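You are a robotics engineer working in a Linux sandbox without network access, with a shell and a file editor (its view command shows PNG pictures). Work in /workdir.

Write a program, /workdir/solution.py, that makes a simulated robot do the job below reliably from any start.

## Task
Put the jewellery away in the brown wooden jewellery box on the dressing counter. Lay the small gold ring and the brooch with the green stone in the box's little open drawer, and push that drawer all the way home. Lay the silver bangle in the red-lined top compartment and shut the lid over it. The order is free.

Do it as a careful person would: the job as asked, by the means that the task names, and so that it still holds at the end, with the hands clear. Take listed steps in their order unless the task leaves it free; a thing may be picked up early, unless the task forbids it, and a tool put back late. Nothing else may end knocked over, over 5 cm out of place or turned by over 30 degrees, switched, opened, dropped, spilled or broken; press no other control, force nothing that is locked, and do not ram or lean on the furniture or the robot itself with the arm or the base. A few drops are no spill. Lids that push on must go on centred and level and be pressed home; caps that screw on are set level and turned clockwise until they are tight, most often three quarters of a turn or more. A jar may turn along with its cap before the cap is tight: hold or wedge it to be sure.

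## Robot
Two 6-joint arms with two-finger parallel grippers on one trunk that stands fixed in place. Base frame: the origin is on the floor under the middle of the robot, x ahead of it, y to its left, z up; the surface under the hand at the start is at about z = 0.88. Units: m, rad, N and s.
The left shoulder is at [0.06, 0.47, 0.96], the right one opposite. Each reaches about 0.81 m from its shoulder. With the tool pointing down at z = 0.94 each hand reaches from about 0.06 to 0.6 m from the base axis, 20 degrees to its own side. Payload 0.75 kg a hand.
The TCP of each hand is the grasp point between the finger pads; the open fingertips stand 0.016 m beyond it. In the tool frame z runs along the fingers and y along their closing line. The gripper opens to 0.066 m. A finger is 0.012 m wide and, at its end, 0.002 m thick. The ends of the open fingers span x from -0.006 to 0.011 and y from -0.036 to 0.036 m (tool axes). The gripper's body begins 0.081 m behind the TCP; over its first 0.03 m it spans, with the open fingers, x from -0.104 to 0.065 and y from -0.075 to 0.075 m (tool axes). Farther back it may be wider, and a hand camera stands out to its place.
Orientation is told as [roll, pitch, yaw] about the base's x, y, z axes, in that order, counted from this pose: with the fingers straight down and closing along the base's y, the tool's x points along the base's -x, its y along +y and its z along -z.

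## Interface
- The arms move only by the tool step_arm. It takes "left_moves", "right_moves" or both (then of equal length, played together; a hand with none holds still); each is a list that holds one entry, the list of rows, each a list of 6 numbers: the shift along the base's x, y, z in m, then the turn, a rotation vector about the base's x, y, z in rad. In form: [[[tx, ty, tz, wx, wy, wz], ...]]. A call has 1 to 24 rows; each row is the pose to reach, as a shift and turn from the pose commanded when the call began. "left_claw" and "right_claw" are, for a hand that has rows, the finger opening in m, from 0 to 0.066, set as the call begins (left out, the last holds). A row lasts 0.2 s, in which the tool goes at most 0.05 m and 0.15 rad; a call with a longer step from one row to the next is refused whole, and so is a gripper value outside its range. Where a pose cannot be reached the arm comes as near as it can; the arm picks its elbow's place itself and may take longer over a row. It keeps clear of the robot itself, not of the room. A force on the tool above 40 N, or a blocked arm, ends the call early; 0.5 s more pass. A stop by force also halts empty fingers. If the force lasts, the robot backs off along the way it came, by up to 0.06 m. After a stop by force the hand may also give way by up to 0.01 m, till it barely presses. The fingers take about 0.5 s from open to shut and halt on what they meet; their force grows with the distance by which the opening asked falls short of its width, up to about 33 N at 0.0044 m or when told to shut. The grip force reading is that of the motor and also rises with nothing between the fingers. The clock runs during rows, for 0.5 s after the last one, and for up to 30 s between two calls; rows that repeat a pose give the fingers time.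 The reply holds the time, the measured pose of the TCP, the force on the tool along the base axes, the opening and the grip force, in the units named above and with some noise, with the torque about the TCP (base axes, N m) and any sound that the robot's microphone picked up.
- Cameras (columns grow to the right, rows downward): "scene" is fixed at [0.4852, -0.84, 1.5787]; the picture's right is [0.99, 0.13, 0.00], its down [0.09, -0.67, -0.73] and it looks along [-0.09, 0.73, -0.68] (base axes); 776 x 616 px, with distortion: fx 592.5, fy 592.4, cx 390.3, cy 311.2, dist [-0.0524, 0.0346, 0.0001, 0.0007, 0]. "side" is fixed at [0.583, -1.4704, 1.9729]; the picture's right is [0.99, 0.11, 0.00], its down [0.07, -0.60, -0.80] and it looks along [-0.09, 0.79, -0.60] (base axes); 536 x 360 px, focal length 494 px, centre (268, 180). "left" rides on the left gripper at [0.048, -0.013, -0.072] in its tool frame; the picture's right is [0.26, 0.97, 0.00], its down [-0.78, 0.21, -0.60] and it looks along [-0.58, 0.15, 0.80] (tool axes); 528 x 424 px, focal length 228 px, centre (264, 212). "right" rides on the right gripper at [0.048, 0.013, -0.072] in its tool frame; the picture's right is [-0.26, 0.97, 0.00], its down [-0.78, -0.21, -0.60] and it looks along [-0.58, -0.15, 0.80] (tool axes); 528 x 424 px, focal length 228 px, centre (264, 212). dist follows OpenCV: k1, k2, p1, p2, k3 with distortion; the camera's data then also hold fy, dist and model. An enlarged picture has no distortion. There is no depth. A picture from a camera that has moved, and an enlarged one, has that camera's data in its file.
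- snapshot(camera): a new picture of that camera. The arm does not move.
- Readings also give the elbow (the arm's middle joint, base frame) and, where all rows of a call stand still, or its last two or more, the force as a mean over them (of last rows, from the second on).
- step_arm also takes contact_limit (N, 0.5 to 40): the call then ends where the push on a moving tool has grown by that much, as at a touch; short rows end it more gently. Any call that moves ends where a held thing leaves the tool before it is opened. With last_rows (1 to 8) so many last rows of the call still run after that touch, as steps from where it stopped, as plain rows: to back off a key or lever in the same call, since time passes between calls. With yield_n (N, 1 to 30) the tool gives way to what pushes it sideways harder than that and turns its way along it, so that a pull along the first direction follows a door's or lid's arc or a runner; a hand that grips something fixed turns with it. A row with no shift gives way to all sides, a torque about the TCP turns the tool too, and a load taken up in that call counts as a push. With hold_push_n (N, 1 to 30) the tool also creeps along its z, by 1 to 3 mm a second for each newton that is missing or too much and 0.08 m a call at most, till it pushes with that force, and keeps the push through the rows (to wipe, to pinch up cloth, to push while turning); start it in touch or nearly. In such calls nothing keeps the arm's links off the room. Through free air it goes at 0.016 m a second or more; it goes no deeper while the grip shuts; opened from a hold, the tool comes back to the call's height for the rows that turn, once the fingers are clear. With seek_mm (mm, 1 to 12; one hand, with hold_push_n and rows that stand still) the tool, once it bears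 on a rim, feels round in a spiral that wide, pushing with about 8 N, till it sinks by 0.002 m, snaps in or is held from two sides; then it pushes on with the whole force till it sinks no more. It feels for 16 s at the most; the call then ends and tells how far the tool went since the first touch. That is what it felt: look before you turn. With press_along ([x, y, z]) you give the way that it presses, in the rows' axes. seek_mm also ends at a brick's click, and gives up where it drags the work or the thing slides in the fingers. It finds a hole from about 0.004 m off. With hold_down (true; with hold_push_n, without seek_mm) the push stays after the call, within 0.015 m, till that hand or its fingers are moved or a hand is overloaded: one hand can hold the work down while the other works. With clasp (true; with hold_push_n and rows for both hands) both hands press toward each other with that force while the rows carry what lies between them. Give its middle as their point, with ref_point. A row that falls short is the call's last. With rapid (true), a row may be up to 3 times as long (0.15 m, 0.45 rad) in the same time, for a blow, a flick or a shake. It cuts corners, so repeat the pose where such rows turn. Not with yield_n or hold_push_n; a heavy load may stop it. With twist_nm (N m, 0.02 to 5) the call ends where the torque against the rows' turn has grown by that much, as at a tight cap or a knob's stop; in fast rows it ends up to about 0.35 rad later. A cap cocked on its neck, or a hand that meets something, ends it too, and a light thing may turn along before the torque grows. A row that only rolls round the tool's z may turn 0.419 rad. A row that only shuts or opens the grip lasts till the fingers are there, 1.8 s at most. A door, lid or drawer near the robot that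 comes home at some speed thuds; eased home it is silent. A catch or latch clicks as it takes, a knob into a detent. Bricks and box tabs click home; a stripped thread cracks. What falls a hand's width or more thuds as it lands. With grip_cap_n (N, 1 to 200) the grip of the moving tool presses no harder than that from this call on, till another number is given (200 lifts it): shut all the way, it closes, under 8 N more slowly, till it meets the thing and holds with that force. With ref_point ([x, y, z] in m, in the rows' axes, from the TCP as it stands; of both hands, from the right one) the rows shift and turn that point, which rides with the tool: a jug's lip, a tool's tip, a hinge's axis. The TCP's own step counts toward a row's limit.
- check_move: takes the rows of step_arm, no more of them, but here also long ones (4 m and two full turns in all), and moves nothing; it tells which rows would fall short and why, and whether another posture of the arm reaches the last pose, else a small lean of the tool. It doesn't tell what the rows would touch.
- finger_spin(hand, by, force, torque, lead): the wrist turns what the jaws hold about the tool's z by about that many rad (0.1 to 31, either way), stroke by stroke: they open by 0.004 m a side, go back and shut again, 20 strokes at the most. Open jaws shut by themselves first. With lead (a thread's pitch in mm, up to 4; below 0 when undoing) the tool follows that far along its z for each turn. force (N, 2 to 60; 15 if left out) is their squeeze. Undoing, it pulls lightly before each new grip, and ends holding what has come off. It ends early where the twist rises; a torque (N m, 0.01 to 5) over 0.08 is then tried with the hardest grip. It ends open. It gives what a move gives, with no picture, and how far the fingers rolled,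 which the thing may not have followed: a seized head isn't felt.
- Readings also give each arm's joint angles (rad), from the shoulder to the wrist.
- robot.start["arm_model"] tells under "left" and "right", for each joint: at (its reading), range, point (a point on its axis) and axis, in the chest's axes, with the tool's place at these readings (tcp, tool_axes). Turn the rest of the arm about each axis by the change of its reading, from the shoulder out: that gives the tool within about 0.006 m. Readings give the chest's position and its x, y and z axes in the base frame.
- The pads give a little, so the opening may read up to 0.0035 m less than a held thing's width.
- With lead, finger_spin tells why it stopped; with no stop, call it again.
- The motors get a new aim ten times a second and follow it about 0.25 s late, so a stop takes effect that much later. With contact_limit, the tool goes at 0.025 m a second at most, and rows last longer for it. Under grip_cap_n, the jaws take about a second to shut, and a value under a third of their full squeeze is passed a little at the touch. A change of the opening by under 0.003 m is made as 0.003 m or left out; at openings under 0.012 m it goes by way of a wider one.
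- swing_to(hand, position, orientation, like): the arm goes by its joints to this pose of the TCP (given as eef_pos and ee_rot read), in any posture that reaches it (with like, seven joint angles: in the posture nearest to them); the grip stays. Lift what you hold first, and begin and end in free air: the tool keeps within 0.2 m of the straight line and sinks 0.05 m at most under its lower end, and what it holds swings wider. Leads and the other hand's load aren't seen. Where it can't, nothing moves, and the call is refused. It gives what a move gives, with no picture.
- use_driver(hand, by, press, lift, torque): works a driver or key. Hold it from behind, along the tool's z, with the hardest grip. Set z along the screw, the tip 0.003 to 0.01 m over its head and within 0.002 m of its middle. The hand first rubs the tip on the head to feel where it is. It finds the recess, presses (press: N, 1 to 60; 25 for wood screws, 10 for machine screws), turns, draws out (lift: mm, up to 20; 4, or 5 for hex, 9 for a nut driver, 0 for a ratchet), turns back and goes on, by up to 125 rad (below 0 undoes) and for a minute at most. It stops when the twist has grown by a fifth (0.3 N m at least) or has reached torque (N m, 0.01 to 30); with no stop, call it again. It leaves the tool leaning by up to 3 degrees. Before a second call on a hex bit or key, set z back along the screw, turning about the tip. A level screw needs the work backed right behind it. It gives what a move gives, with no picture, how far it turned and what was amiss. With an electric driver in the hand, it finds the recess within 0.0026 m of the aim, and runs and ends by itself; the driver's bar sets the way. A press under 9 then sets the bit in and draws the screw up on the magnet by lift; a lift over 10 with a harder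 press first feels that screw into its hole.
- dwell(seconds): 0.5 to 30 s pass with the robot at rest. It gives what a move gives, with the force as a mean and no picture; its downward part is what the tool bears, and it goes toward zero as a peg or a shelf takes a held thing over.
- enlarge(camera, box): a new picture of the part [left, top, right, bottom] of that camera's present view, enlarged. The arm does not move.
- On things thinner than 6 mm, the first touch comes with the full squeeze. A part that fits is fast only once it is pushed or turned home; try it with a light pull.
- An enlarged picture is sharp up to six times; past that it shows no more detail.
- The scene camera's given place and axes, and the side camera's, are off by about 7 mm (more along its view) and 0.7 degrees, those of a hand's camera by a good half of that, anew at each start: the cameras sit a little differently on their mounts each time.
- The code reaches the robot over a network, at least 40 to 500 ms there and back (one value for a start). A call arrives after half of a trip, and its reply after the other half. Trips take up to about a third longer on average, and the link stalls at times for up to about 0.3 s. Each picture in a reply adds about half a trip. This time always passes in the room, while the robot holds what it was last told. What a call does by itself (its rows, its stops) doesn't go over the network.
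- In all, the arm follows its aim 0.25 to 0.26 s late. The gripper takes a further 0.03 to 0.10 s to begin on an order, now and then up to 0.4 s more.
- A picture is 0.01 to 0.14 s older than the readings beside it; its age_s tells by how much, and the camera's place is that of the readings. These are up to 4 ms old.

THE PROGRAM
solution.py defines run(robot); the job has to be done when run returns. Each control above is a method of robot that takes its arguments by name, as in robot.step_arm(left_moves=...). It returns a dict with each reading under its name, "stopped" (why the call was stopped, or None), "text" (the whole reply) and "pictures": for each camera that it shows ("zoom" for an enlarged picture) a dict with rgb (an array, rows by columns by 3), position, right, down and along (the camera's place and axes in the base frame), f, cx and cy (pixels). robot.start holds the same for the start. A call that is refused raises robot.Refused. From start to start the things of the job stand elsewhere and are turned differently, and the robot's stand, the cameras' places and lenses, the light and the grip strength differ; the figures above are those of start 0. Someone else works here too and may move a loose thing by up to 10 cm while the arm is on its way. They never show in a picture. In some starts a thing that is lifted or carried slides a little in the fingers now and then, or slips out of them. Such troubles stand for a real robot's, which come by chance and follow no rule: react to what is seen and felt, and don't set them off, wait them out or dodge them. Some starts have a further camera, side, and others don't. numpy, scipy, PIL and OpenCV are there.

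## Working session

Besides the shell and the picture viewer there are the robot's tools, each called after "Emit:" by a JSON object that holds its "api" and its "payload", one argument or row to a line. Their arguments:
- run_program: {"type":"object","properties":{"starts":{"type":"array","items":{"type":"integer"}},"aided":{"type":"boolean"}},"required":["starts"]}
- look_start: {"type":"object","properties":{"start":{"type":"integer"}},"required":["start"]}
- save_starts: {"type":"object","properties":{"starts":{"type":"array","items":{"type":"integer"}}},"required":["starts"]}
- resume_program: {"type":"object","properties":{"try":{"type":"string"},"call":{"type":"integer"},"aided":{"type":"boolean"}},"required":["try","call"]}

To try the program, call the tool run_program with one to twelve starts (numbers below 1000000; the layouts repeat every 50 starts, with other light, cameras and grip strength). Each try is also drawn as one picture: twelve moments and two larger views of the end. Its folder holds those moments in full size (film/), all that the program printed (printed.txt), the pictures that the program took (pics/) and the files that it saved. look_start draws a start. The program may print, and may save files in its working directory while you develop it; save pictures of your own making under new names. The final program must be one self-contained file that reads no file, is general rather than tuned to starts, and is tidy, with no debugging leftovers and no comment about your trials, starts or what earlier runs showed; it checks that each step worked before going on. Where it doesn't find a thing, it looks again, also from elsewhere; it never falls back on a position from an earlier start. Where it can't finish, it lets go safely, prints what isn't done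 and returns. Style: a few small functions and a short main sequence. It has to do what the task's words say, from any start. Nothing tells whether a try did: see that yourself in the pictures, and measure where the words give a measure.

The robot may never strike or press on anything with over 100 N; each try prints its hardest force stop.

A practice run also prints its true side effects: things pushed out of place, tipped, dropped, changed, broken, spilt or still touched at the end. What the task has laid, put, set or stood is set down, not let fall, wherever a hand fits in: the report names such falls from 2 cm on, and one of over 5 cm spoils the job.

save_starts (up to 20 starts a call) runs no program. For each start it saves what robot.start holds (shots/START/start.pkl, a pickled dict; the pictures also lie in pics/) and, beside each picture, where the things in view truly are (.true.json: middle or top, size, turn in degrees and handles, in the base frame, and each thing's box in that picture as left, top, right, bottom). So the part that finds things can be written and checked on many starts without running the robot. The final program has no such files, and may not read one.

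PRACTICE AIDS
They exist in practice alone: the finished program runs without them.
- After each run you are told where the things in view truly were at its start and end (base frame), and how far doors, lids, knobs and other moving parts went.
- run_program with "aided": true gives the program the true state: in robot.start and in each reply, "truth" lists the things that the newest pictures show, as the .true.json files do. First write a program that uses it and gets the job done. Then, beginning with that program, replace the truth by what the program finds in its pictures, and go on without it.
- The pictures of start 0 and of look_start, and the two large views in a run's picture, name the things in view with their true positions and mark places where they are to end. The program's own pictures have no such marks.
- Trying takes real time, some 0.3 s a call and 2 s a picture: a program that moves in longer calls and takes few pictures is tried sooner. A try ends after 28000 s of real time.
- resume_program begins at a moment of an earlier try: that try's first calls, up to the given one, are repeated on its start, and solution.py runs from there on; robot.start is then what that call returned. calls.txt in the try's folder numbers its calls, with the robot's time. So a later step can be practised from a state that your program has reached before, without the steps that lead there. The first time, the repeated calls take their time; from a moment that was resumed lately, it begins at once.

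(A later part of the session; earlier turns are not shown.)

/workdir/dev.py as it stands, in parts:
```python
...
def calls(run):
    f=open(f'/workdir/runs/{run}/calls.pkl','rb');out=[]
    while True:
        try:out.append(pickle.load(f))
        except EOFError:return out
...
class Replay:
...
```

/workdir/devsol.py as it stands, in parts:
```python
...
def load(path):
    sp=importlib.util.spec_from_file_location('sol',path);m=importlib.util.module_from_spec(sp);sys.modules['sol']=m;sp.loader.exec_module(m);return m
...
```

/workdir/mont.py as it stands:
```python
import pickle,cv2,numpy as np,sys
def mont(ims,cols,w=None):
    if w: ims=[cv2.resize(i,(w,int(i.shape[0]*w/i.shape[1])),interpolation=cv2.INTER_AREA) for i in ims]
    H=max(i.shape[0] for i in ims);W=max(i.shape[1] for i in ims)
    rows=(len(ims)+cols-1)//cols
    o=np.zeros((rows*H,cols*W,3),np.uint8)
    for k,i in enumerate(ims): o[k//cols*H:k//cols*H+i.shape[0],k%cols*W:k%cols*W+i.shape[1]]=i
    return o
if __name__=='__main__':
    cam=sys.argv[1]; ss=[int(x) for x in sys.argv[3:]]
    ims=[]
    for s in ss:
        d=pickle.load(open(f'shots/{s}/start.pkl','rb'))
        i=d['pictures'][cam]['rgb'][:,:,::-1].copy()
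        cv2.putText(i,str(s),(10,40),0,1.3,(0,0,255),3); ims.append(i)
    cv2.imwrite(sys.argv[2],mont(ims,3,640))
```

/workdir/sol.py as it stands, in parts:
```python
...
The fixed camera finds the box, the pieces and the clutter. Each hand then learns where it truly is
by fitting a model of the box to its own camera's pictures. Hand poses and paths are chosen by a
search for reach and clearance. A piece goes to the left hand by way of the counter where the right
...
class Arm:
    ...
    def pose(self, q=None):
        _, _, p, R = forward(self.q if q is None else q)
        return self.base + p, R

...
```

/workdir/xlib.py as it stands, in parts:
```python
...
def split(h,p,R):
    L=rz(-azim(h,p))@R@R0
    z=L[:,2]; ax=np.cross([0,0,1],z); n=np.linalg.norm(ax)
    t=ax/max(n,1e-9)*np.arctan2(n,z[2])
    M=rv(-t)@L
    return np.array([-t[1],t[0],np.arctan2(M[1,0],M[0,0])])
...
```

```bash
cd /workdir; cat m.py; cat > pc.py <<'EOF'
"""pc.py RUN out COLS WIDTH n n n ... : montage of the pictures of these calls"""
import sys,dev,cv2,numpy as np
run,out,cols,w=sys.argv[1],sys.argv[2],int(sys.argv[3]),int(sys.argv[4])
c=[x for x in dev.calls(run) if not isinstance(x[2],str)]
ims=[]
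for n in sys.argv[5:]:
    crop=None
    if ':' in n: n,crop=n.split(':');crop=[int(v) for v in crop.split(',')]
    ps=c[int(n)][2].get('pictures') or {}
    for cam,p in ps.items():
        im=p['rgb'][...,::-1]
        if crop: im=im[crop[1]:crop[3],crop[0]:crop[2]]
        im=cv2.resize(im,(w,int(w*424/528)),interpolation=cv2.INTER_CUBIC).copy();cv2.putText(im,f'{n} {cam}',(4,16),0,.5,(0,0,255),1);ims.append(im)
while len(ims)%cols: ims.append(0*ims[0])
cv2.imwrite(out,np.vstack([np.hstack(ims[i:i+cols]) for i in range(0,len(ims),cols)]))
EOF
python pc.py 019_start17 v/a.png 3 528 61 67 75 84 92 108; python - <<'EOF'
import sys; sys.path.insert(0,'/workdir')
import dev
c=dev.calls('019_start17')
for n in (84,85,86,108,109,110): print(n,c[n][0],{k:v for k,v in c[n][1].items() if 'moves' not in k},c[n][2]['text'][:900],'\n')
for t in c[84][2]['truth']: print(t)
EOF
```

```text
import sys,cv2
from mont import mont
# m.py out cols width files...
ims=[cv2.imread(f) for f in sys.argv[4:]]
w=int(sys.argv[3])
cv2.imwrite(sys.argv[1],mont(ims,int(sys.argv[2]),w or None))
84 snapshot {'camera': 'right'} taken 

85 step_arm {'right_claw': 0.0} clock: 143.7
left_eef_pos: [0.1656, 0.5927, 1.1036]
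left_ee_rot: [-0.026, -0.199, 0.862]
left_contact_force: [1.5, 2.4, 1.3]
left_mean force: [1.15, 2.0, 0.68]
left_torque: [-0.02, -0.03, -0.03]
left_gripper_width: 0.0423
left_finger_force: 0.1
left_joint angles: [-0.902, -0.77, 0.0, 2.061, 0.035, 1.651, -0.038]
left_elbow: [-0.043, 0.3401, 1.217]
right_eef_pos: [0.4895, -0.3618, 0.9126]
right_ee_rot: [0.021, -0.284, 1.023]
right_contact_force: [-13.4, -1.0, 3.2]
right_mean force: [-12.74, -0.85, 3.48]
right_torque: [0.0, -0.31, -0.07]
right_gripper_width: 0.0
right_finger_force: 24.7
right_joint angles: [0.143, 0.269, 0.0, 1.745, 0.279, 0.977, -1.023]
right_elbow: [0.1961, -0.4501, 1.2332]
right joints allow a turn about the tool's z of: [4.014, -1.92]
chest position: [-0.0002, 0.0001, 0.9601]
chest axes: [[1.0, 0.0, 0.0001], [0.0, 1.0, -0.0001], [-0.0001, 0.0001, 1.0]]
stops so far: 1, 

86 step_arm {'right_claw': 0.047} clock: 145.8
left_eef_pos: [0.1656, 0.5927, 1.1036]
left_ee_rot: [-0.026, -0.199, 0.862]
left_contact_force: [0.4, 2.1, 0.6]
left_mean force: [1.08, 1.9, 0.65]
left_torque: [-0.02, -0.02, -0.01]
left_gripper_width: 0.0423
left_finger_force: 0.0
left_joint angles: [-0.902, -0.77, 0.0, 2.061, 0.035, 1.651, -0.038]
left_elbow: [-0.043, 0.3401, 1.217]
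right_eef_pos: [0.4894, -0.362, 0.9127]
right_ee_rot: [0.021, -0.283, 1.023]
right_contact_force: [3.4, 0.6, 1.4]
right_mean force: [0.57, 0.42, -0.08]
right_torque: [0.11, 0.38, 0.05]
right_gripper_width: 0.0473
right_finger_force: 0.0
right_joint angles: [0.143, 0.269, 0.0, 1.745, 0.279, 0.979, -1.025]
right_elbow: [0.1961, -0.4501, 1.2332]
right joints allow a turn about the tool's z of: [4.014, -1.92]
chest position: [-0.0001, -0.0, 0.9601]
chest axes: [[1.0, 0.0, 0.0], [0.0, 1.0, 0.0], [0.0, 0.0, 1.0]]
stops so far: 1, the hardest at 40 N 

108 snapshot {'camera': 'right'} taken 

109 step_arm {'right_claw': 0.0} clock: 185.7
left_eef_pos: [0.1654, 0.5923, 1.104]
left_ee_rot: [-0.026, -0.202, 0.862]
left_contact_force: [0.7, 1.0, 0.2]
left_mean force: [0.45, 0.81, 0.11]
left_torque: [0.03, -0.02, -0.01]
left_gripper_width: 0.0423
left_finger_force: 0.1
left_joint angles: [-0.902, -0.771, 0.0, 2.061, 0.033, 1.651, -0.037]
left_elbow: [-0.043, 0.3391, 1.2161]
right_eef_pos: [0.5291, -0.3805, 0.9064]
right_ee_rot: [-0.019, 0.29, -2.382]
right_contact_force: [4.0, -0.6, 7.7]
right_mean force: [3.89, -0.12, 7.93]
right_torque: [0.07, 0.36, 0.06]
right_gripper_width: 0.0
right_finger_force: 25.2
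right_joint angles: [0.11, 0.351, 0.0, 1.642, 0.236, 0.937, 2.368]
right_elbow: [0.2181, -0.453, 1.221]
right joints allow a turn about the tool's z of: [0.698, -5.411]
chest position: [-0.0002, -0.0, 0.9601]
chest axes: [[1.0, 0.0, 0.0001], [0.0, 1.0, -0.0001], [-0.0001, 0.0001, 1.0]]
stops so far: 1, the hard 

110 step_arm {'right_claw': 0.047} clock: 187.8
left_eef_pos: [0.1654, 0.5923, 1.104]
left_ee_rot: [-0.026, -0.202, 0.862]
left_contact_force: [0.3, 1.1, 0.1]
left_mean force: [0.13, 0.6, 0.41]
left_torque: [0.0, -0.03, -0.05]
left_gripper_width: 0.0423
left_finger_force: 0.0
left_joint angles: [-0.902, -0.771, 0.0, 2.061, 0.033, 1.651, -0.037]
left_elbow: [-0.043, 0.3391, 1.2161]
right_eef_pos: [0.5291, -0.3805, 0.9065]
right_ee_rot: [-0.017, 0.292, -2.382]
right_contact_force: [3.3, 0.4, 1.7]
right_mean force: [3.69, 0.02, 1.34]
right_torque: [0.08, 0.27, 0.02]
right_gripper_width: 0.0473
right_finger_force: 0.1
right_joint angles: [0.11, 0.351, 0.0, 1.644, 0.236, 0.937, 2.368]
right_elbow: [0.2181, -0.453, 1.221]
right joints allow a turn about the tool's z of: [0.698, -5.411]
chest position: [-0.0001, -0.0, 0.9601]
chest axes: [[1.0, 0.0, 0.0], [0.0, 1.0, 0.0], [0.0, 0.0, 1.0]]
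stops so far: 1, the hardest at 40 N 

{'name': 'ring', 'centre': [0.526, -0.396, 0.887], 'size': [0.025, 0.025, 0.006], 'yaw': 180.0, 'tilt': 0, 'foot_top_z': [0.884, 0.89]}
{'name': 'jewel box drawer', 'top': [0.289, 0.025, 0.891], 'size': [0.136, 0.08], 'yaw': 16.0}
{'name': 'brooch', 'centre': [0.503, -0.357, 0.887], 'size': [0.036, 0.034, 0.006], 'yaw': -160.0, 'tilt': 0, 'foot_top_z': [0.884, 0.89]}
{'name': 'jewellery box drawer', 'centre': [0.29, 0.025, 0.895], 'handles': [[0.304, -0.025, 0.9]], 'moves': 'slides', 'axis': [0.27, -0.96, 0.0], 'now': 0.06, 'shut_open': [0.0, 0.06]}
{'name': 'bangle', 'centre': [0.28, 0.09, 0.923], 'size': [0.073, 0.074, 0.011], 'yaw': -98.0, 'tilt': 0, 'foot_top_z': [0.917, 0.929]}
{'name': 'jewel box', 'top': [0.272, 0.087, 0.919], 'size': [0.148, 0.084], 'yaw': 16.0}
{'name': 'jewellery box lid', 'centre': [0.273, 0.084, 0.953], 'handles': [[0.286, 0.037, 0.953]], 'moves': 'turns', 'axis': [-0.96, -0.27, 0.0], 'pivot': [0.259, 0.133, 0.949], 'now': -0.0, 'shut_open': [0.0, 85.0]}
{'name': 'trinket dish', 'centre': [0.511, -0.416, 0.887], 'size': [0.19, 0.095, 0.014], 'yaw': -90.0, 'tilt': 0, 'foot_top_z': [0.88, 0.894]}
{'name': 'ultrasonic start button', 'centre': [0.583, -0.435, 0.918], 'handles': [[0.581, -0.435, 0.918]], 'moves': 'slides', 'axis': [1.0, 0.0, 0.0], 'now': -0.0, 'shut_open': [0.0, 0.003]}
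{'name': 'nail gel pot', 'centre': [0.54, -0.235, 0.891], 'size': [0.048, 0.046, 0.022], 'yaw': 180.0, 'tilt': 0, 'foot_top_z': [0.88, 0.902]}
{'name': 'ultrasonic cleaner', 'centre': [0.65, -0.415, 0.935], 'size': [0.17, 0.13, 0.11], 'yaw': -90.0, 'tilt': 0, 'foot_top_z': [0.88, 0.99]}
{'name': 'gel brush', 'centre': [0.472, -0.18, 0.888], 'size': [0.016, 0.16, 0.016], 'yaw': -178.0, 'tilt': 0, 'foot_top_z': [0.88, 0.896]}
{'name': 'ultrasonic cleaner lid', 'centre': [0.655, -0.415, 0.993], 'handles': [[0.599, -0.415, 0.993]], 'moves': 'turns', 'axis': [0.0, 1.0, 0.0], 'pivot': [0.715, -0.415, 0.993], 'now': -0.0, 'shut_open': [0.0, 105.0]}
{'name': 'nail lamp button', 'centre': [0.64, -0.22, 0.969], 'handles': [[0.64, -0.22, 0.972]], 'moves': 'slides', 'axis': [0.0, 0.0, -1.0], 'now': -0.0, 'shut_open': [0.0, 0.003]}
{'name': 'nail tip card', 'centre': [0.518, -0.14, 0.885], 'size': [0.1, 0.046, 0.011], 'yaw': -90.0, 'tilt': 0, 'foot_top_z': [0.88, 0.891]}
{'name': 'nail lamp', 'centre': [0.67, -0.185, 0.924], 'size': [0.2, 0.15, 0.088], 'yaw': -90.0, 'tilt': 0, 'foot_top_z': [0.88, 0.968]}
```

View /workdir/v/a.png

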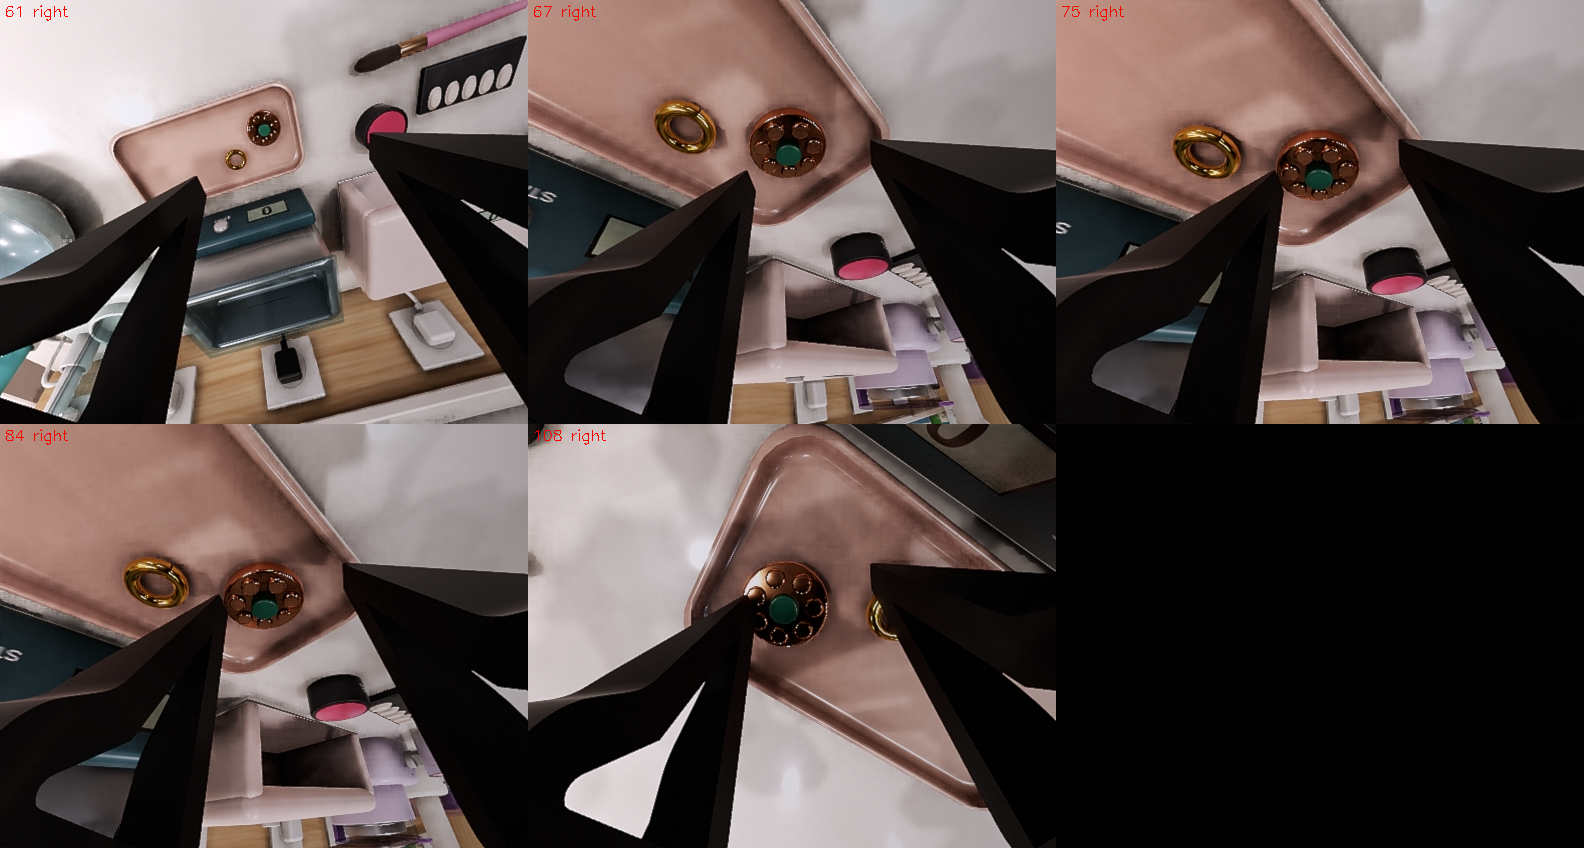

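```bash
cd /workdir; grep -v ' mv ' runs/019_start20/trace.txt | cut -c1-150 | sed -n 1,120p | grep -v survey
```

```text
  6   7.4   cost look there 2.6
  9  16.3   see_box r [0.84] dtip [-12.9 -10.2   9.8] [403.8 178.4] yaw 201.6 drawer 60.0 lid 85.0 T [412. 192.] 201.0 0.06 85.0
 12  20.7   cand bangle [(0.93, [654, -271, 882]), (0.3, [688, -40, 882])] T [ 660. -260.  888.]
 12  20.7   cand brooch [(0.98, [645, -164, 882])] T [ 652. -157.  887.]
 12  20.7   cand ring [(0.97, [668, -203, 882]), (0.18, [645, -157, 882])] T [ 675. -195.  887.]
 13  20.7   sight bangle [0.4 1.9 0. ] [(0.98, [654, -269, 886])] T [ 660. -260.  888.] tilt 0 
 13  20.7   cost take the bangle 7.2
 13  20.7 TAKE right bangle [ 653.8 -268.9  882. ] 32.0 (yaw -135 roll 0 pitch 22)
 16  27.8   sight bangle [-0.3 -1.   0. ] [(0.97, [654, -270, 886])] T [ 660. -260.  888.] tilt 0 
 19  29.8   sight bangle [ 0.7 -0.5  0. ] [(0.87, [654, -270, 886])] T [ 660. -260.  888.] tilt 0 
 24  34.0   touch off 9.9
 25  34.0   sight bangle [-1.5  0.8  0. ] [(0.89, [653, -270, 896])] T [ 660. -260.  888.] tilt 0 
 26  35.4     grip 0.0082 21.1
 27  36.8 took [-1.8 32.  -3.9] 0.0082
 27  36.8 LAY right [454.6   0.  880. ] local [ 18.5 184.6   0. ] (yaw -105 roll 0 pitch 22) askew 0
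 34  46.0   touch off 6.8
 39  53.4   cand bangle [(0.69, [453, 7, 882])] T [462.  16. 884.]
 39  53.4   cand brooch [] T [ 652. -157.  887.]
 39  53.4   cand ring [] T [ 675. -195.  887.]
 40  53.4   sight bangle [ 0.7 -1.6  0. ] [(0.76, [454, 5, 886])] T [462.  16. 884.] tilt 0 
 44  64.7   see_box l [0.86] dtip [-4.1 -9.6  3.7] [404.  178.8] yaw 201.2 drawer 60.0 lid 85.0 T [412. 192.] 201.0 0.06 85.0
 44  64.7 TAKE left bangle [453.8   5.3 882. ] -32.0 (yaw 150 roll 0 pitch 22)
 48  73.1   sight bangle [-1.4 -2.4  0. ] [(0.6, [452, 3, 886])] T [462.  16. 884.] tilt 0 
 50  74.2   sight bangle [0.3 2.3 0. ] [(0.62, [453, 5, 886])] T [462.  16. 884.] tilt 0 
 59  81.8   touch off 2.5
 60  81.8   sight bangle [0.3 1.9 0. ] [(0.5, [453, 7, 889])] T [462.  16. 884.] tilt 0 
 61  83.1     grip 0.0082 20.9
 62  84.7 took [ -1.8 -32.   -3.9] 0.0082
 62  84.7 LAY left [404.  178.8 919. ] local [ 0.  0. 39.] (yaw -150 roll 0 pitch 30) askew 7
 64  88.9   sight bangle [-2.  -1.8  0. ] [(0.76, [-2, -2, 0])] T [417. 189. 982.] tilt 7 
 64  88.9   see_box l [0.79] dtip [ 1.2 -2.7  0.3] [403.3 179.3] yaw 201.5 drawer 60.0 lid 85.0 T [412. 192.] 201.0 0.06 85.0
 68  92.2   sight bangle [-0.7 -2.2  0. ] [(0.88, [-1, -2, 0])] T [416. 194. 963.] tilt 7 
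 68  92.2   see_box l [0.86] dtip [-0.3  0.8  0.5] [403.5 178.9] yaw 201.5 drawer 60.0 lid 85.0 T [412. 192.] 201.0 0.06 85.0
 76 101.5   see_box l [0.91] dtip [ 0.5 -0.3  1.1] [403.4 179. ] yaw 201.3 drawer 60.0 lid 85.0 T [412. 192.] 201.0 0.06 85.0
 76 101.5   cand bangle [(0.99, [407, 178, 919]), (0.2, [367, 47, 882])] T [415. 191. 923.]
 76 101.5   cand brooch [(0.25, [548, 128, 882])] T [ 652. -157.  887.]
 76 101.5   cand ring [] T [ 675. -195.  887.]
 77 101.5   sight bangle [-0.3 -0.3  0. ] [(1.0, [407, 177, 924])] T [415. 191. 923.] tilt 0 
 77 101.5 LID left 0.0 (yaw -69 roll 22 pitch 0)
 84 119.7 HEARD heard: thud
 88 123.4   see_box l [0.9] dtip [-1.   0.2 -1.7] [404.  178.8] yaw 201.0 drawer 60.0 lid 0.0 T [412. 192.] 201.0 0.06 -0.0
 89 127.6   cost look there 2.9
 92 132.4   cand brooch [(0.99, [646, -160, 882])] T [ 652. -157.  887.]
 92 132.4   cand ring [(0.98, [669, -200, 882]), (0.15, [643, -154, 882])] T [ 675. -195.  887.]
 93 132.4   sight brooch [-1.  -1.4  0. ] [(0.96, [645, -161, 885])] T [ 652. -157.  887.] tilt 0 
 93 132.4   cost take the brooch 9.2
 93 132.4 TAKE right brooch [ 645.4 -161.4  882. ] 0.0 (yaw -135 roll 0 pitch 37)
 96 138.9   sight brooch [ 2.  -2.6  0. ] [(0.9, [647, -164, 885])] T [ 652. -157.  887.] tilt 0 
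 98 140.1   sight brooch [-0.2 -3.2  0. ] [(0.81, [647, -167, 885])] T [ 652. -157.  887.] tilt 0 
104 145.2   touch off 10.0
105 145.2   sight brooch [-0.8  1.2  0. ] [(0.99, [646, -166, 895])] T [ 652. -157.  887.] tilt 0 
106 146.6     grip 0.0343 20.5
107 148.1 took [-4.4  0.  -3.5] 0.0343
107 148.1 LAY right [454.6  25.  880. ] local [  7.7 161.7   0. ] (yaw -105 roll 0 pitch 38) askew 1
113 156.5   touch off 7.1
118 163.4   cand brooch [(1.0, [454, 28, 882]), (0.14, [359, 125, 891])] T [463.  38. 883.]
118 163.4   cand ring [(0.2, [460, 25, 882])] T [ 675. -195.  887.]
119 163.4   sight brooch [-0.4 -0.2  0. ] [(1.0, [454, 28, 885])] T [463.  38. 883.] tilt 0 
120 171.7 TAKE left brooch [454.   27.6 882. ] 0.0 (yaw -15 roll 0 pitch -15)
123 178.0   sight brooch [ 0.5 -2.4  0. ] [(1.0, [454, 25, 885])] T [463.  38. 883.] tilt 0 
128 181.7   sight brooch [1.8 0.  0. ] [(1.0, [456, 25, 885])] T [463.  38. 883.] tilt 0 
136 188.4   touch off 1.3
137 188.4   sight brooch [-1.7  0.2  0. ] [(1.0, [455, 25, 886])] T [463.  38. 883.] tilt 0 
146 196.2   touch off -0.3
147 196.2   sight brooch [ 0.8 -0.1  0. ] [(1.0, [456, 25, 886])] T [463.  38. 883.] tilt 0 
148 198.0     grip 0.0335 21.0
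149 199.4 took [-0.6  0.  -1.5] 0.0335
149 199.4 LAY left [341.8 117.5 891. ] local [80. 35. 11.] (yaw 15 roll -8 pitch -15) askew 7
151 203.5   sight brooch [-2.6 -0.   0. ] [(0.53, [-3, 0, 0])] T [351. 127. 954.] tilt 8 
151 203.5   see_box l [0.64, 0.64, 0.64] dtip [-1.6 -1.2 -1.6] [404.4 179.4] yaw 201.3 drawer 60.0 lid 0.0 T [412. 192.] 201.0 0.06 -0.0
155 208.1   sight brooch [ 0.1 -0.8  0. ] [(0.78, [0, -1, 0])] T [355. 131. 935.] tilt 8 
155 208.1   see_box l [0.6, 0.57, 0.57] dtip [-0.1  0.   0. ] [404.4 179.4] yaw 201.3 drawer 60.0 lid 0.1 T [412. 192.] 201.0 0.06 -0.0
162 217.3   see_box l [0.77, 0.68, 0.05, 0.53, 0.08, 0.55, 0.12, 0.53, 0.14, 0.77, 0.27] dtip [0.9 0.3 0.7] [404.1 179.2] yaw 201.1 drawer 60.0 lid 0.
162 217.3   cand brooch [(0.74, [346, 118, 891]), (0.06, [446, 148, 958])] T [354. 132. 894.]
162 217.3   cand ring [] T [ 675. -195.  887.]
163 217.3   sight brooch [-0.6 -0.1  0. ] [(0.88, [346, 118, 894])] T [354. 132. 894.] tilt 0 
164 227.5   cost look there 2.9
168 235.6   cand ring [(0.98, [669, -203, 882])] T [ 675. -195.  887.]
169 235.6   sight ring [-0.2  0.1  0. ] [(1.0, [669, -203, 885])] T [ 675. -195.  887.] tilt 0 
169 235.6   cost take the ring 9.1
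169 235.6 TAKE right ring [ 668.7 -202.8  882. ] 0.0 (yaw 30 roll 0 pitch -37)
172 245.9   sight ring [11.8  2.5  0. ] [(0.75, [681, -200, 885])] T [ 675. -195.  887.] tilt 0 
174 247.0   sight ring [8.2 5.8 0. ] [(0.83, [689, -194, 885])] T [ 675. -195.  887.] tilt 0 
176 247.9   sight ring [1.2 1.1 0. ] [(0.76, [690, -193, 885])] T [ 678. -194.  887.] tilt 0 
180 251.5   touch off 17.6
181 251.5   sight ring None [(0.99, [664, -205, 903])] T [ 681. -193.  887.] tilt 0 
182 252.8     grip 0.0 15.8
183 254.5 TROUBLE in take the fingers missed the ring
187 261.6   cost look there 2.9
190 275.8   cand ring [(0.98, [679, -197, 882])] T [ 686. -194.  887.]
191 275.8   sight ring [-0.  -0.1  0. ] [(0.99, [679, -198, 885])] T [ 686. -194.  887.] tilt 0 
191 275.8   cost take the ring 9.9
191 275.8 TAKE right ring [ 679.4 -197.5  882. ] 0.0 (yaw 30 roll 0 pitch -37)
194 284.7   sight ring [13.7 -0.9  0. ] [(0.71, [693, -198, 885])] T [ 686. -194.  887.] tilt 0 
197 286.6   sight ring [7.3 6.2 0. ] [(0.77, [700, -192, 885])] T [ 686. -194.  887.] tilt 0 
199 287.5   sight ring [-0.1  0.6  0. ] [(0.68, [700, -192, 885])] T [ 688. -193.  887.] tilt 0 
203 290.9   touch off 17.4
204 290.9   sight ring None [(0.98, [674, -202, 902])] T [ 691. -191.  887.] tilt 0 
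205 292.2     grip 0.0 16.3
206 293.8 TROUBLE in take the fingers missed the ring
210 301.1   cost look there 2.6
213 315.2   see_box r [0.71, 0.85, 0.11, 0.62, 0.15, 0.58, 0.12, 0.49, 0.19, 0.71, 0.23] dtip [-13.1  -9.2  10.1] [403.7 178.6] yaw 201.5 drawer 0.0 l
216 323.3   cand ring [(0.97, [664, -196, 882])] T [ 672. -189.  887.]
217 323.3   sight ring [-0.1 -0.2  0. ] [(1.0, [664, -196, 885])] T [ 672. -189.  887.] tilt 0 
217 323.3 TROUBLE in cheapest no hand can take the ring
221 333.2   cost look there 2.9
224 346.3   cand ring [(0.96, [663, -190, 882])] T [ 672. -189.  887.]
225 346.3   sight ring [ 0.2 -0.4  0. ] [(1.0, [663, -191, 885])] T [ 672. -189.  887.] tilt 0 
225 346.3   cost take the ring 9.8
225 346.3 TAKE right ring [ 662.9 -190.6  882. ] 0.0 (yaw 15 roll 0 pitch -37)
228 355.4   sight ring None [(0.61, [683, -195, 885])] T [ 672. -189.  887.] tilt 0 
228 355.4 TROUBLE in take the ring is not where it was
232 362.5   cost look there 2.6
235 377.9   see_box r [0.7, 0.87, 0.11, 0.64, 0.15, 0.59, 0.12, 0.49, 0.19, 0.69, 0.22] dtip [-12.8  -9.3  10.1] [403.7 178.6] yaw 201.5 drawer 0.0 li
238 386.9   cand ring [(0.95, [663, -194, 882])] T [ 672. -189.  887.]
```

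```bash
cd /workdir; cat ds.py t34.py; ls data; for r in runs/017* runs/019*; do echo $r thud=$(grep -c 'HEARD.*thud' $r/trace.txt) $(grep 'HEARD' $r/trace.txt | awk '{print $1, $5}' | tr '\n' ' ') LID $(grep ' LID ' $r/trace.txt | cut -c1-60); done
```

```text
"""dataset of hand views from logged runs: (run, call, raw picture, placed view, truth, box, load, tag)"""
import sys,pickle,numpy as np,dev,exp,os,cv2
def extract(run):
    sol=exp.load(f'/workdir/runs/{run}/sol_used.py');r=dev.Replay(run);out=[];J=[]
    init=sol.Job.__init__
    def i2(s,*a): init(s,*a);J.append(s)
    sol.Job.__init__=i2
    look=sol.Arm.look
    def note(e,a,v):
        e.update(p=v.p,R=v.R,tip=a.pose(),lens=a.lens,lens_axes=a.lens_axes)
    def l2(a,*x,**k):
        v=look(a,*x,**k);o=r.c[r.n][2]
        import inspect
        names=[f.function for f in inspect.stack()[1:7]]
        e=dict(run=run,n=r.n,arm=a.name,pic=list(o['pictures'].values())[0],white=a.white,clear=v.clear>0.5,truth={k:dict(t) for k,t in r.truth.items() if k in('ring','bangle','brooch','jewellery box')},fresh=[t['name'] for t in o.get('truth') or []],
          box=J[0].room.box.state,opening=a.opening,load=a.load and (a.load.kind.name,a.load.middle.copy(),a.load.axes.copy()),by=names)
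        note(e,a,v);out.append(e);return v
    sol.Arm.look=l2
    sb=sol.Arm.see_box
    def s2(a,v,*x,**k):
        b=sb(a,v,*x,**k);note(out[-1],a,a.place_view(v,a.error));out[-1]['box']=b.state;return b
    sol.Arm.see_box=s2
    try: sol.run(r)
    except dev.End as e: print('end',e)
    return out
if __name__=='__main__':
    os.makedirs('data',exist_ok=True)
    for run in sys.argv[1:]:
        d=extract(run);print(run,len(d));pickle.dump(d,open(f'data/{run}.pkl','wb'))
"""replay a run with the CURRENT sol.py as far as calls match; print trace"""
import sys,dev,exp,tracer,os
sol=exp.load('sol.py');r=dev.Replay(sys.argv[1]);r.c=r.c[:int(sys.argv[2])+1]
os.makedirs('/tmp/rp',exist_ok=True);os.chdir('/tmp/rp')
tracer.install(sol,r,sys.stdout)
try: sol.run(r)
except dev.End as e: print('end',e)
009_start0.pkl
009_start14.pkl
009_start22.pkl
011_start0.pkl
011_start1.pkl
011_start15.pkl
011_start29.pkl
011_start38.pkl
011_start7.pkl
bx0.pkl
bx1.pkl
insp_011_start0.pkl
insp_011_start7.pkl
insp_012_start1.pkl
insp_012_start12.pkl
insp_012_start15.pkl
insp_012_start16.pkl
insp_012_start29.pkl
insp_012_start38.pkl
sb_017_start10.pkl
sb_017_start12.pkl
sb_017_start13.pkl
sb_017_start3.pkl
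sb_017_start5.pkl
sb_017_start8.pkl
runs/017_start10 thud=1 75 thud LID 69 107.7 LID left 0.0 (yaw -84 roll -22 pitch -7)
runs/017_start11 thud=1 89 thud LID 82 131.2 LID left 0.0 (yaw -45 roll -30 pitch -15)
runs/017_start12 thud=1 93 thud LID 86 149.0 LID left 0.0 (yaw -63 roll -22 pitch -30)
runs/017_start13 thud=1 89 thud LID 82 134.2 LID left 0.0 (yaw 154 roll 30 pitch 23)
runs/017_start19 thud=2 75 thud 239 thud LID 69 132.0 LID left 0.0 (yaw 78 roll 22 pitch 15)
runs/017_start3 thud=1 84 thud LID 78 142.4 LID left 0.0 (yaw -33 roll 22 pitch -7)
runs/017_start5 thud=0 LID 44 74.1 LID right 0.0 (yaw -89 roll -22 pitch 15)
runs/017_start6 thud=1 49 thud LID 43 77.8 LID left 0.0 (yaw -61 roll 30 pitch -22)
runs/017_start8 thud=0 LID 48 87.0 LID left 0.0 (yaw -101 roll 30 pitch -7)
runs/017_start9 thud=0 LID 70 124.0 LID left 0.0 (yaw -56 roll 22 pitch 0)
runs/019_start17 thud=0 LID 47 76.9 LID left 0.0 (yaw -164 roll -15 pitch 22)
runs/019_start18 thud=1 79 thud LID 72 120.8 LID left 0.0 (yaw -95 roll 22 pitch 0)
runs/019_start20 thud=1 84 thud LID 77 101.5 LID left 0.0 (yaw -69 roll 22 pitch 0)
runs/019_start22 thud=1 80 thud LID 74 96.9 LID left 0.0 (yaw -59 roll -22 pitch 0)
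runs/019_start23 thud=1 85 thud LID 78 116.9 LID left 0.0 (yaw -22 roll -22 pitch 0)
runs/019_start24 thud=1 51 thud LID 46 75.4 LID left 0.0 (yaw 58 roll 22 pitch 30)
runs/019_start25 thud=1 80 thud LID 74 126.2 LID left 0.0 (yaw -54 roll 22 pitch 0)
runs/019_start27 thud=1 59 thud LID 52 99.1 LID left 0.0 (yaw 69 roll -30 pitch 0)
runs/019_start30 thud=1 85 thud LID 78 131.7 LID left 0.0 (yaw -155 roll 22 pitch 0)
runs/019_start34 thud=1 80 thud LID 74 104.5 LID left 0.0 (yaw -87 roll 30 pitch -7)
runs/019_start35 thud=0 LID 53 97.5 LID left 0.0 (yaw -159 roll -15 pitch 38)
runs/019_start37 thud=1 87 thud LID 81 134.5 LID left 0.0 (yaw -53 roll 22 pitch -0)
```

```bash
cd /workdir; python pc.py 019_start20 v/a.png 3 528 172 176 181 213 162 151
```

```text
(no output)
```

View /workdir/v/a.png

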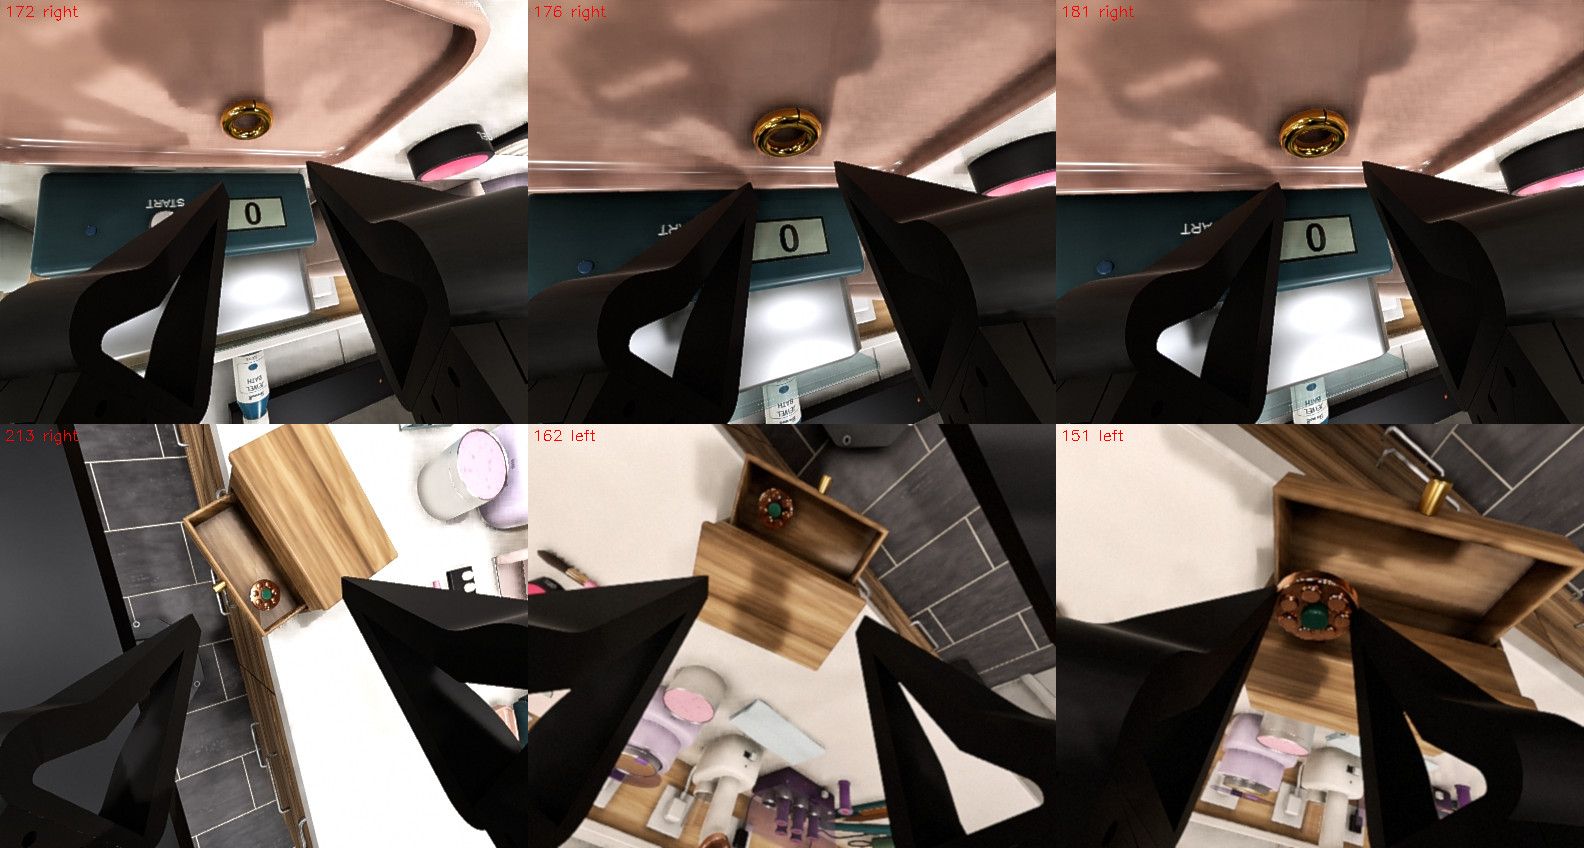

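```bash
cd /workdir
cat > ds2.py <<'EOF'
"""views in take(): (view, kind, place assumed, seen, later touch height, success)"""
import sys,pickle,numpy as np,dev,exp,os
def extract(run):
    sol=exp.load(f'/workdir/runs/{run}/sol_used.py');r=dev.Replay(run);out=[];cur=[]
    take,sight,td=sol.take,sol.sight,sol.touch_down
    def t2(arm,room,kind,place,middle,R):
        cur.append(dict(run=run,n=r.n,kind=kind.name,views=[],touch=[],ok=False,R=R,middle=middle,arm=arm.name));out.append(cur[0]);cur.append(arm)
        try: take(arm,room,kind,place,middle,R);cur[0]['ok']=True
        finally: cur.clear()
    def s2(view,kind,place,*a):
        v=sight(view,kind,place,*a)
        if cur: cur[0]['views'].append(dict(n=r.n,rgb=list(r.c[r.n][2]['pictures'].values())[0]['rgb'],layers=view.layers.astype(np.float16),clear=view.clear>0.5,p=view.p,R=view.R,f=view.f,centre=view.centre,place=place,seen=v,tip=cur[1].pose(),touches=len(cur[0]['touch'])))
        return v
    def d2(arm,p,R):
        v=td(arm,p,R)
        if cur: cur[0]['touch'].append(cur[0]['views'][-1]['place'][2]+(v-p)[2] if not cur[0]['touch'] else cur[0]['touch'][-1]+(v-p)[2])
        return v
    sol.take,sol.sight,sol.touch_down=t2,s2,d2
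    try: sol.run(r)
    except dev.End as e: print('end',e)
    return out
for run in sys.argv[1:]:
    d=extract(run);print(run,len(d),flush=True);pickle.dump(d,open(f'data/tk_{run}.pkl','wb'))
EOF
export OMP_NUM_THREADS=1 OPENBLAS_NUM_THREADS=1
(python ds2.py $(ls runs | grep '^019') > o1.txt 2>&1 &) ; (python ds2.py $(ls runs | grep '^017') > o2.txt 2>&1 &) ; 
for r in 019_start24 019_start35 019_start22 019_start18; do echo == $r; grep -E 'knob|pressed|DRAWER|HOLD|TROUBLE' runs/$r/trace.txt | cut -c1-150 | head -24;  done
```

```text
== 019_start24
141 218.3 HOLD left [-28.    0.   78.6] (yaw 136 roll 0 pitch 13)
155 249.1 DRAWER right 0.025 [63.5  0.  20. ] (yaw 60 roll 0 pitch -15) (yaw 60 roll 0 pitch -15)
163 267.4 DRAWER right 0 [63.5  0.  20. ] (yaw 60 roll 22 pitch -15) (yaw 60 roll 22 pitch -15)
182 289.5   pressed 6.3
190 310.7   knob 4.0 fit 1.8 cam [139.9 -22.2 270.8]
190 310.7 TROUBLE in shut_drawer the drawer or the lid is not home
197 332.7   knob 4.2 fit 3.1 cam [131.1 -23.6 270.2]
198 338.0 HOLD left [ 0.   0.  79.6] (yaw 46 roll -25 pitch -0)
211 358.5 DRAWER right 0 [63.5  0.  20. ] (yaw 60 roll 22 pitch -15) (yaw 60 roll 22 pitch -15)
224 379.5   pressed -0.4
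231 395.7   knob 4.1 fit 1.8 cam [134.7 -21.8 269.9]
231 395.7 TROUBLE in shut_drawer the drawer or the lid is not home
238 418.5   knob 3.0 fit 0.9 cam [111.6 -21.5 277. ]
242 429.4 HOLD left [ 0.   0.  79.6] (yaw 47 roll -25 pitch -0)
255 449.3 DRAWER right 0 [63.5  0.  20. ] (yaw 60 roll 22 pitch -15) (yaw 60 roll 22 pitch -15)
269 473.3   pressed 1.0
276 489.9   knob 3.6 fit 1.5 cam [136.6 -20.2 268.3]
276 489.9 TROUBLE in shut_drawer the drawer or the lid is not home
283 509.9   knob 3.6 fit 4.4 cam [138.3 -21.8 269. ]
284 515.0 HOLD left [ 0.   0.  79.6] (yaw 47 roll -25 pitch -0)
297 535.4 DRAWER right 0 [63.5  0.  20. ] (yaw 60 roll 22 pitch -15) (yaw 60 roll 22 pitch -15)
311 557.9   pressed 0.3
318 573.9   knob 3.1 fit 1.2 cam [134.5 -20.6 268.9]
318 573.9 TROUBLE in shut_drawer the drawer or the lid is not home
== 019_start35
142 258.2 HOLD left [ 0.   0.  79.6] (yaw -2 roll -25 pitch -0)
152 281.0 DRAWER right 0.025 [63.5  0.  20. ] (yaw 30 roll 8 pitch -15) (yaw 30 roll 8 pitch -15)
160 299.9 DRAWER right 0 [63.5  0.  20. ] (yaw 30 roll 22 pitch -15) (yaw 30 roll 22 pitch -15)
178 323.2   pressed 3.8
185 336.1   knob 8.0 fit 0.2 cam [113.3 -35.6 275.4]
185 336.1 TROUBLE in shut_drawer the drawer or the lid is not home
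193 366.4   knob 2.6 fit 3.7 cam [134.5 -19.  267.9]
194 371.8 HOLD left [ 0.   0.  79.6] (yaw -1 roll -25 pitch -0)
203 389.3 DRAWER right 0 [63.5  0.  20. ] (yaw 30 roll 22 pitch -15) (yaw 30 roll 22 pitch -15)
216 411.4   pressed -0.3
223 427.4   knob 8.1 fit 0.8 cam [107.7 -32.6 277. ]
223 427.4 TROUBLE in shut_drawer the drawer or the lid is not home
230 449.3   knob 8.9 fit 2.8 cam [104.7 -26.7 274.3]
234 460.8 HOLD left [ 0.   0.  79.6] (yaw -1 roll -25 pitch -0)
244 480.1 DRAWER right 0 [63.5  0.  20. ] (yaw 30 roll 22 pitch -15) (yaw 30 roll 22 pitch -15)
257 503.2   pressed -2.1
264 519.4   knob 2.8 fit 0.8 cam [109.2 -34.2 275.3]
264 519.4 TROUBLE in shut_drawer the drawer or the lid is not home
271 542.2   knob 9.8 fit 4.0 cam [110.7 -37.6 276.6]
272 547.5 HOLD left [ 0.   0.  79.6] (yaw -1 roll -25 pitch -0)
283 566.6 DRAWER right 0 [63.5  0.  20. ] (yaw 30 roll 22 pitch -15) (yaw 30 roll 22 pitch -15)
298 593.0 TROUBLE in send the right arm was stopped: stopped in row 1 (right hand): the force on the tool passed its limit at 40 N (the readings are f
308 626.6   knob 8.6 fit 1.8 cam [106.1 -38.5 275.4]
312 637.8 HOLD left [ 0.   0.  79.6] (yaw -1 roll -25 pitch -0)
== 019_start22
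228 303.4 HOLD right [-28.   -0.   81.3] (yaw 178 roll -50 pitch -0)
239 326.5 DRAWER left 0.025 [63.5  0.  20. ] (yaw -60 roll 0 pitch 0) (yaw -60 roll 0 pitch 0)
246 339.4 DRAWER left 0 [63.5  0.  20. ] (yaw -60 roll -22 pitch 0) (yaw -60 roll -22 pitch 0)
265 358.6   pressed 4.3
273 373.4   knob 11.1 fit 0.5 cam [121.8  26.7 276.9]
273 373.4 TROUBLE in shut_drawer the drawer or the lid is not home
280 394.9   knob 1.8 fit 0.4 cam [107.3  13.3 278.2]
== 019_start18
228 392.2 HOLD left [ 0.   0.  79.6] (yaw 48 roll -17 pitch 18)
238 415.3 DRAWER right 0.025 [63.5  0.  20. ] (yaw 75 roll -15 pitch -38) (yaw 75 roll -15 pitch -38)
246 437.5 DRAWER right 0 [63.5  0.  20. ] (yaw 75 roll -22 pitch -38) (yaw 75 roll -22 pitch -38)
265 460.1   pressed 6.6
273 479.1   knob 0.3 fit 0.5 cam [112.9 -14.7 284.3]
```

```bash
cd /workdir; cat > kn.py <<'EOF'
import sys,dev,cv2,numpy as np
ims=[]
for a in sys.argv[2:]:
    run,n=a.split(':');c=[x for x in dev.calls(run) if not isinstance(x[2],str)];p=list(c[int(n)][2]['pictures'].values())[0]
    im=p['rgb'][0:300,130:430,::-1];im=cv2.resize(im,(520,520),interpolation=cv2.INTER_CUBIC).copy();cv2.putText(im,a,(4,16),0,.5,(0,0,255),1);ims.append(im)
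while len(ims)%3: ims.append(0*ims[0])
cv2.imwrite(sys.argv[1],np.vstack([np.hstack(ims[i:i+3]) for i in range(0,len(ims),3)]))
EOF
python kn.py v/a.png 019_start24:190 019_start24:283 019_start35:185 019_start35:193 019_start22:273 019_start18:273; grep -h knob runs/017*/trace.txt runs/019*/trace.txt | awk '{print $4,$6}' | tr '\n' ';'
```

```text
1.7 0.2;0.7 0.0;8.8 1.5;3.9 0.0;1.9 0.9;-0.4 0.0;2.4 0.5;-0.6 0.0;5.9 5.0;5.5 4.7;1.4 0.3;-0.6 0.0;-0.5 0.0;1.0 0.2;0.3 0.5;11.1 0.5;1.8 0.4;-0.3 0.0;4.0 1.8;4.2 3.1;4.1 1.8;3.0 0.9;3.6 1.5;3.6 4.4;3.1 1.2;2.8 0.2;3.1 1.3;3.5 4.3;3.3 0.0;0.0 0.3;-0.6 0.0;-0.5 0.0;8.0 0.2;2.6 3.7;8.1 0.8;8.9 2.8;2.8 0.8;9.8 4.0;8.6 1.8;8.6 0.0;-0.4 0.0;
```

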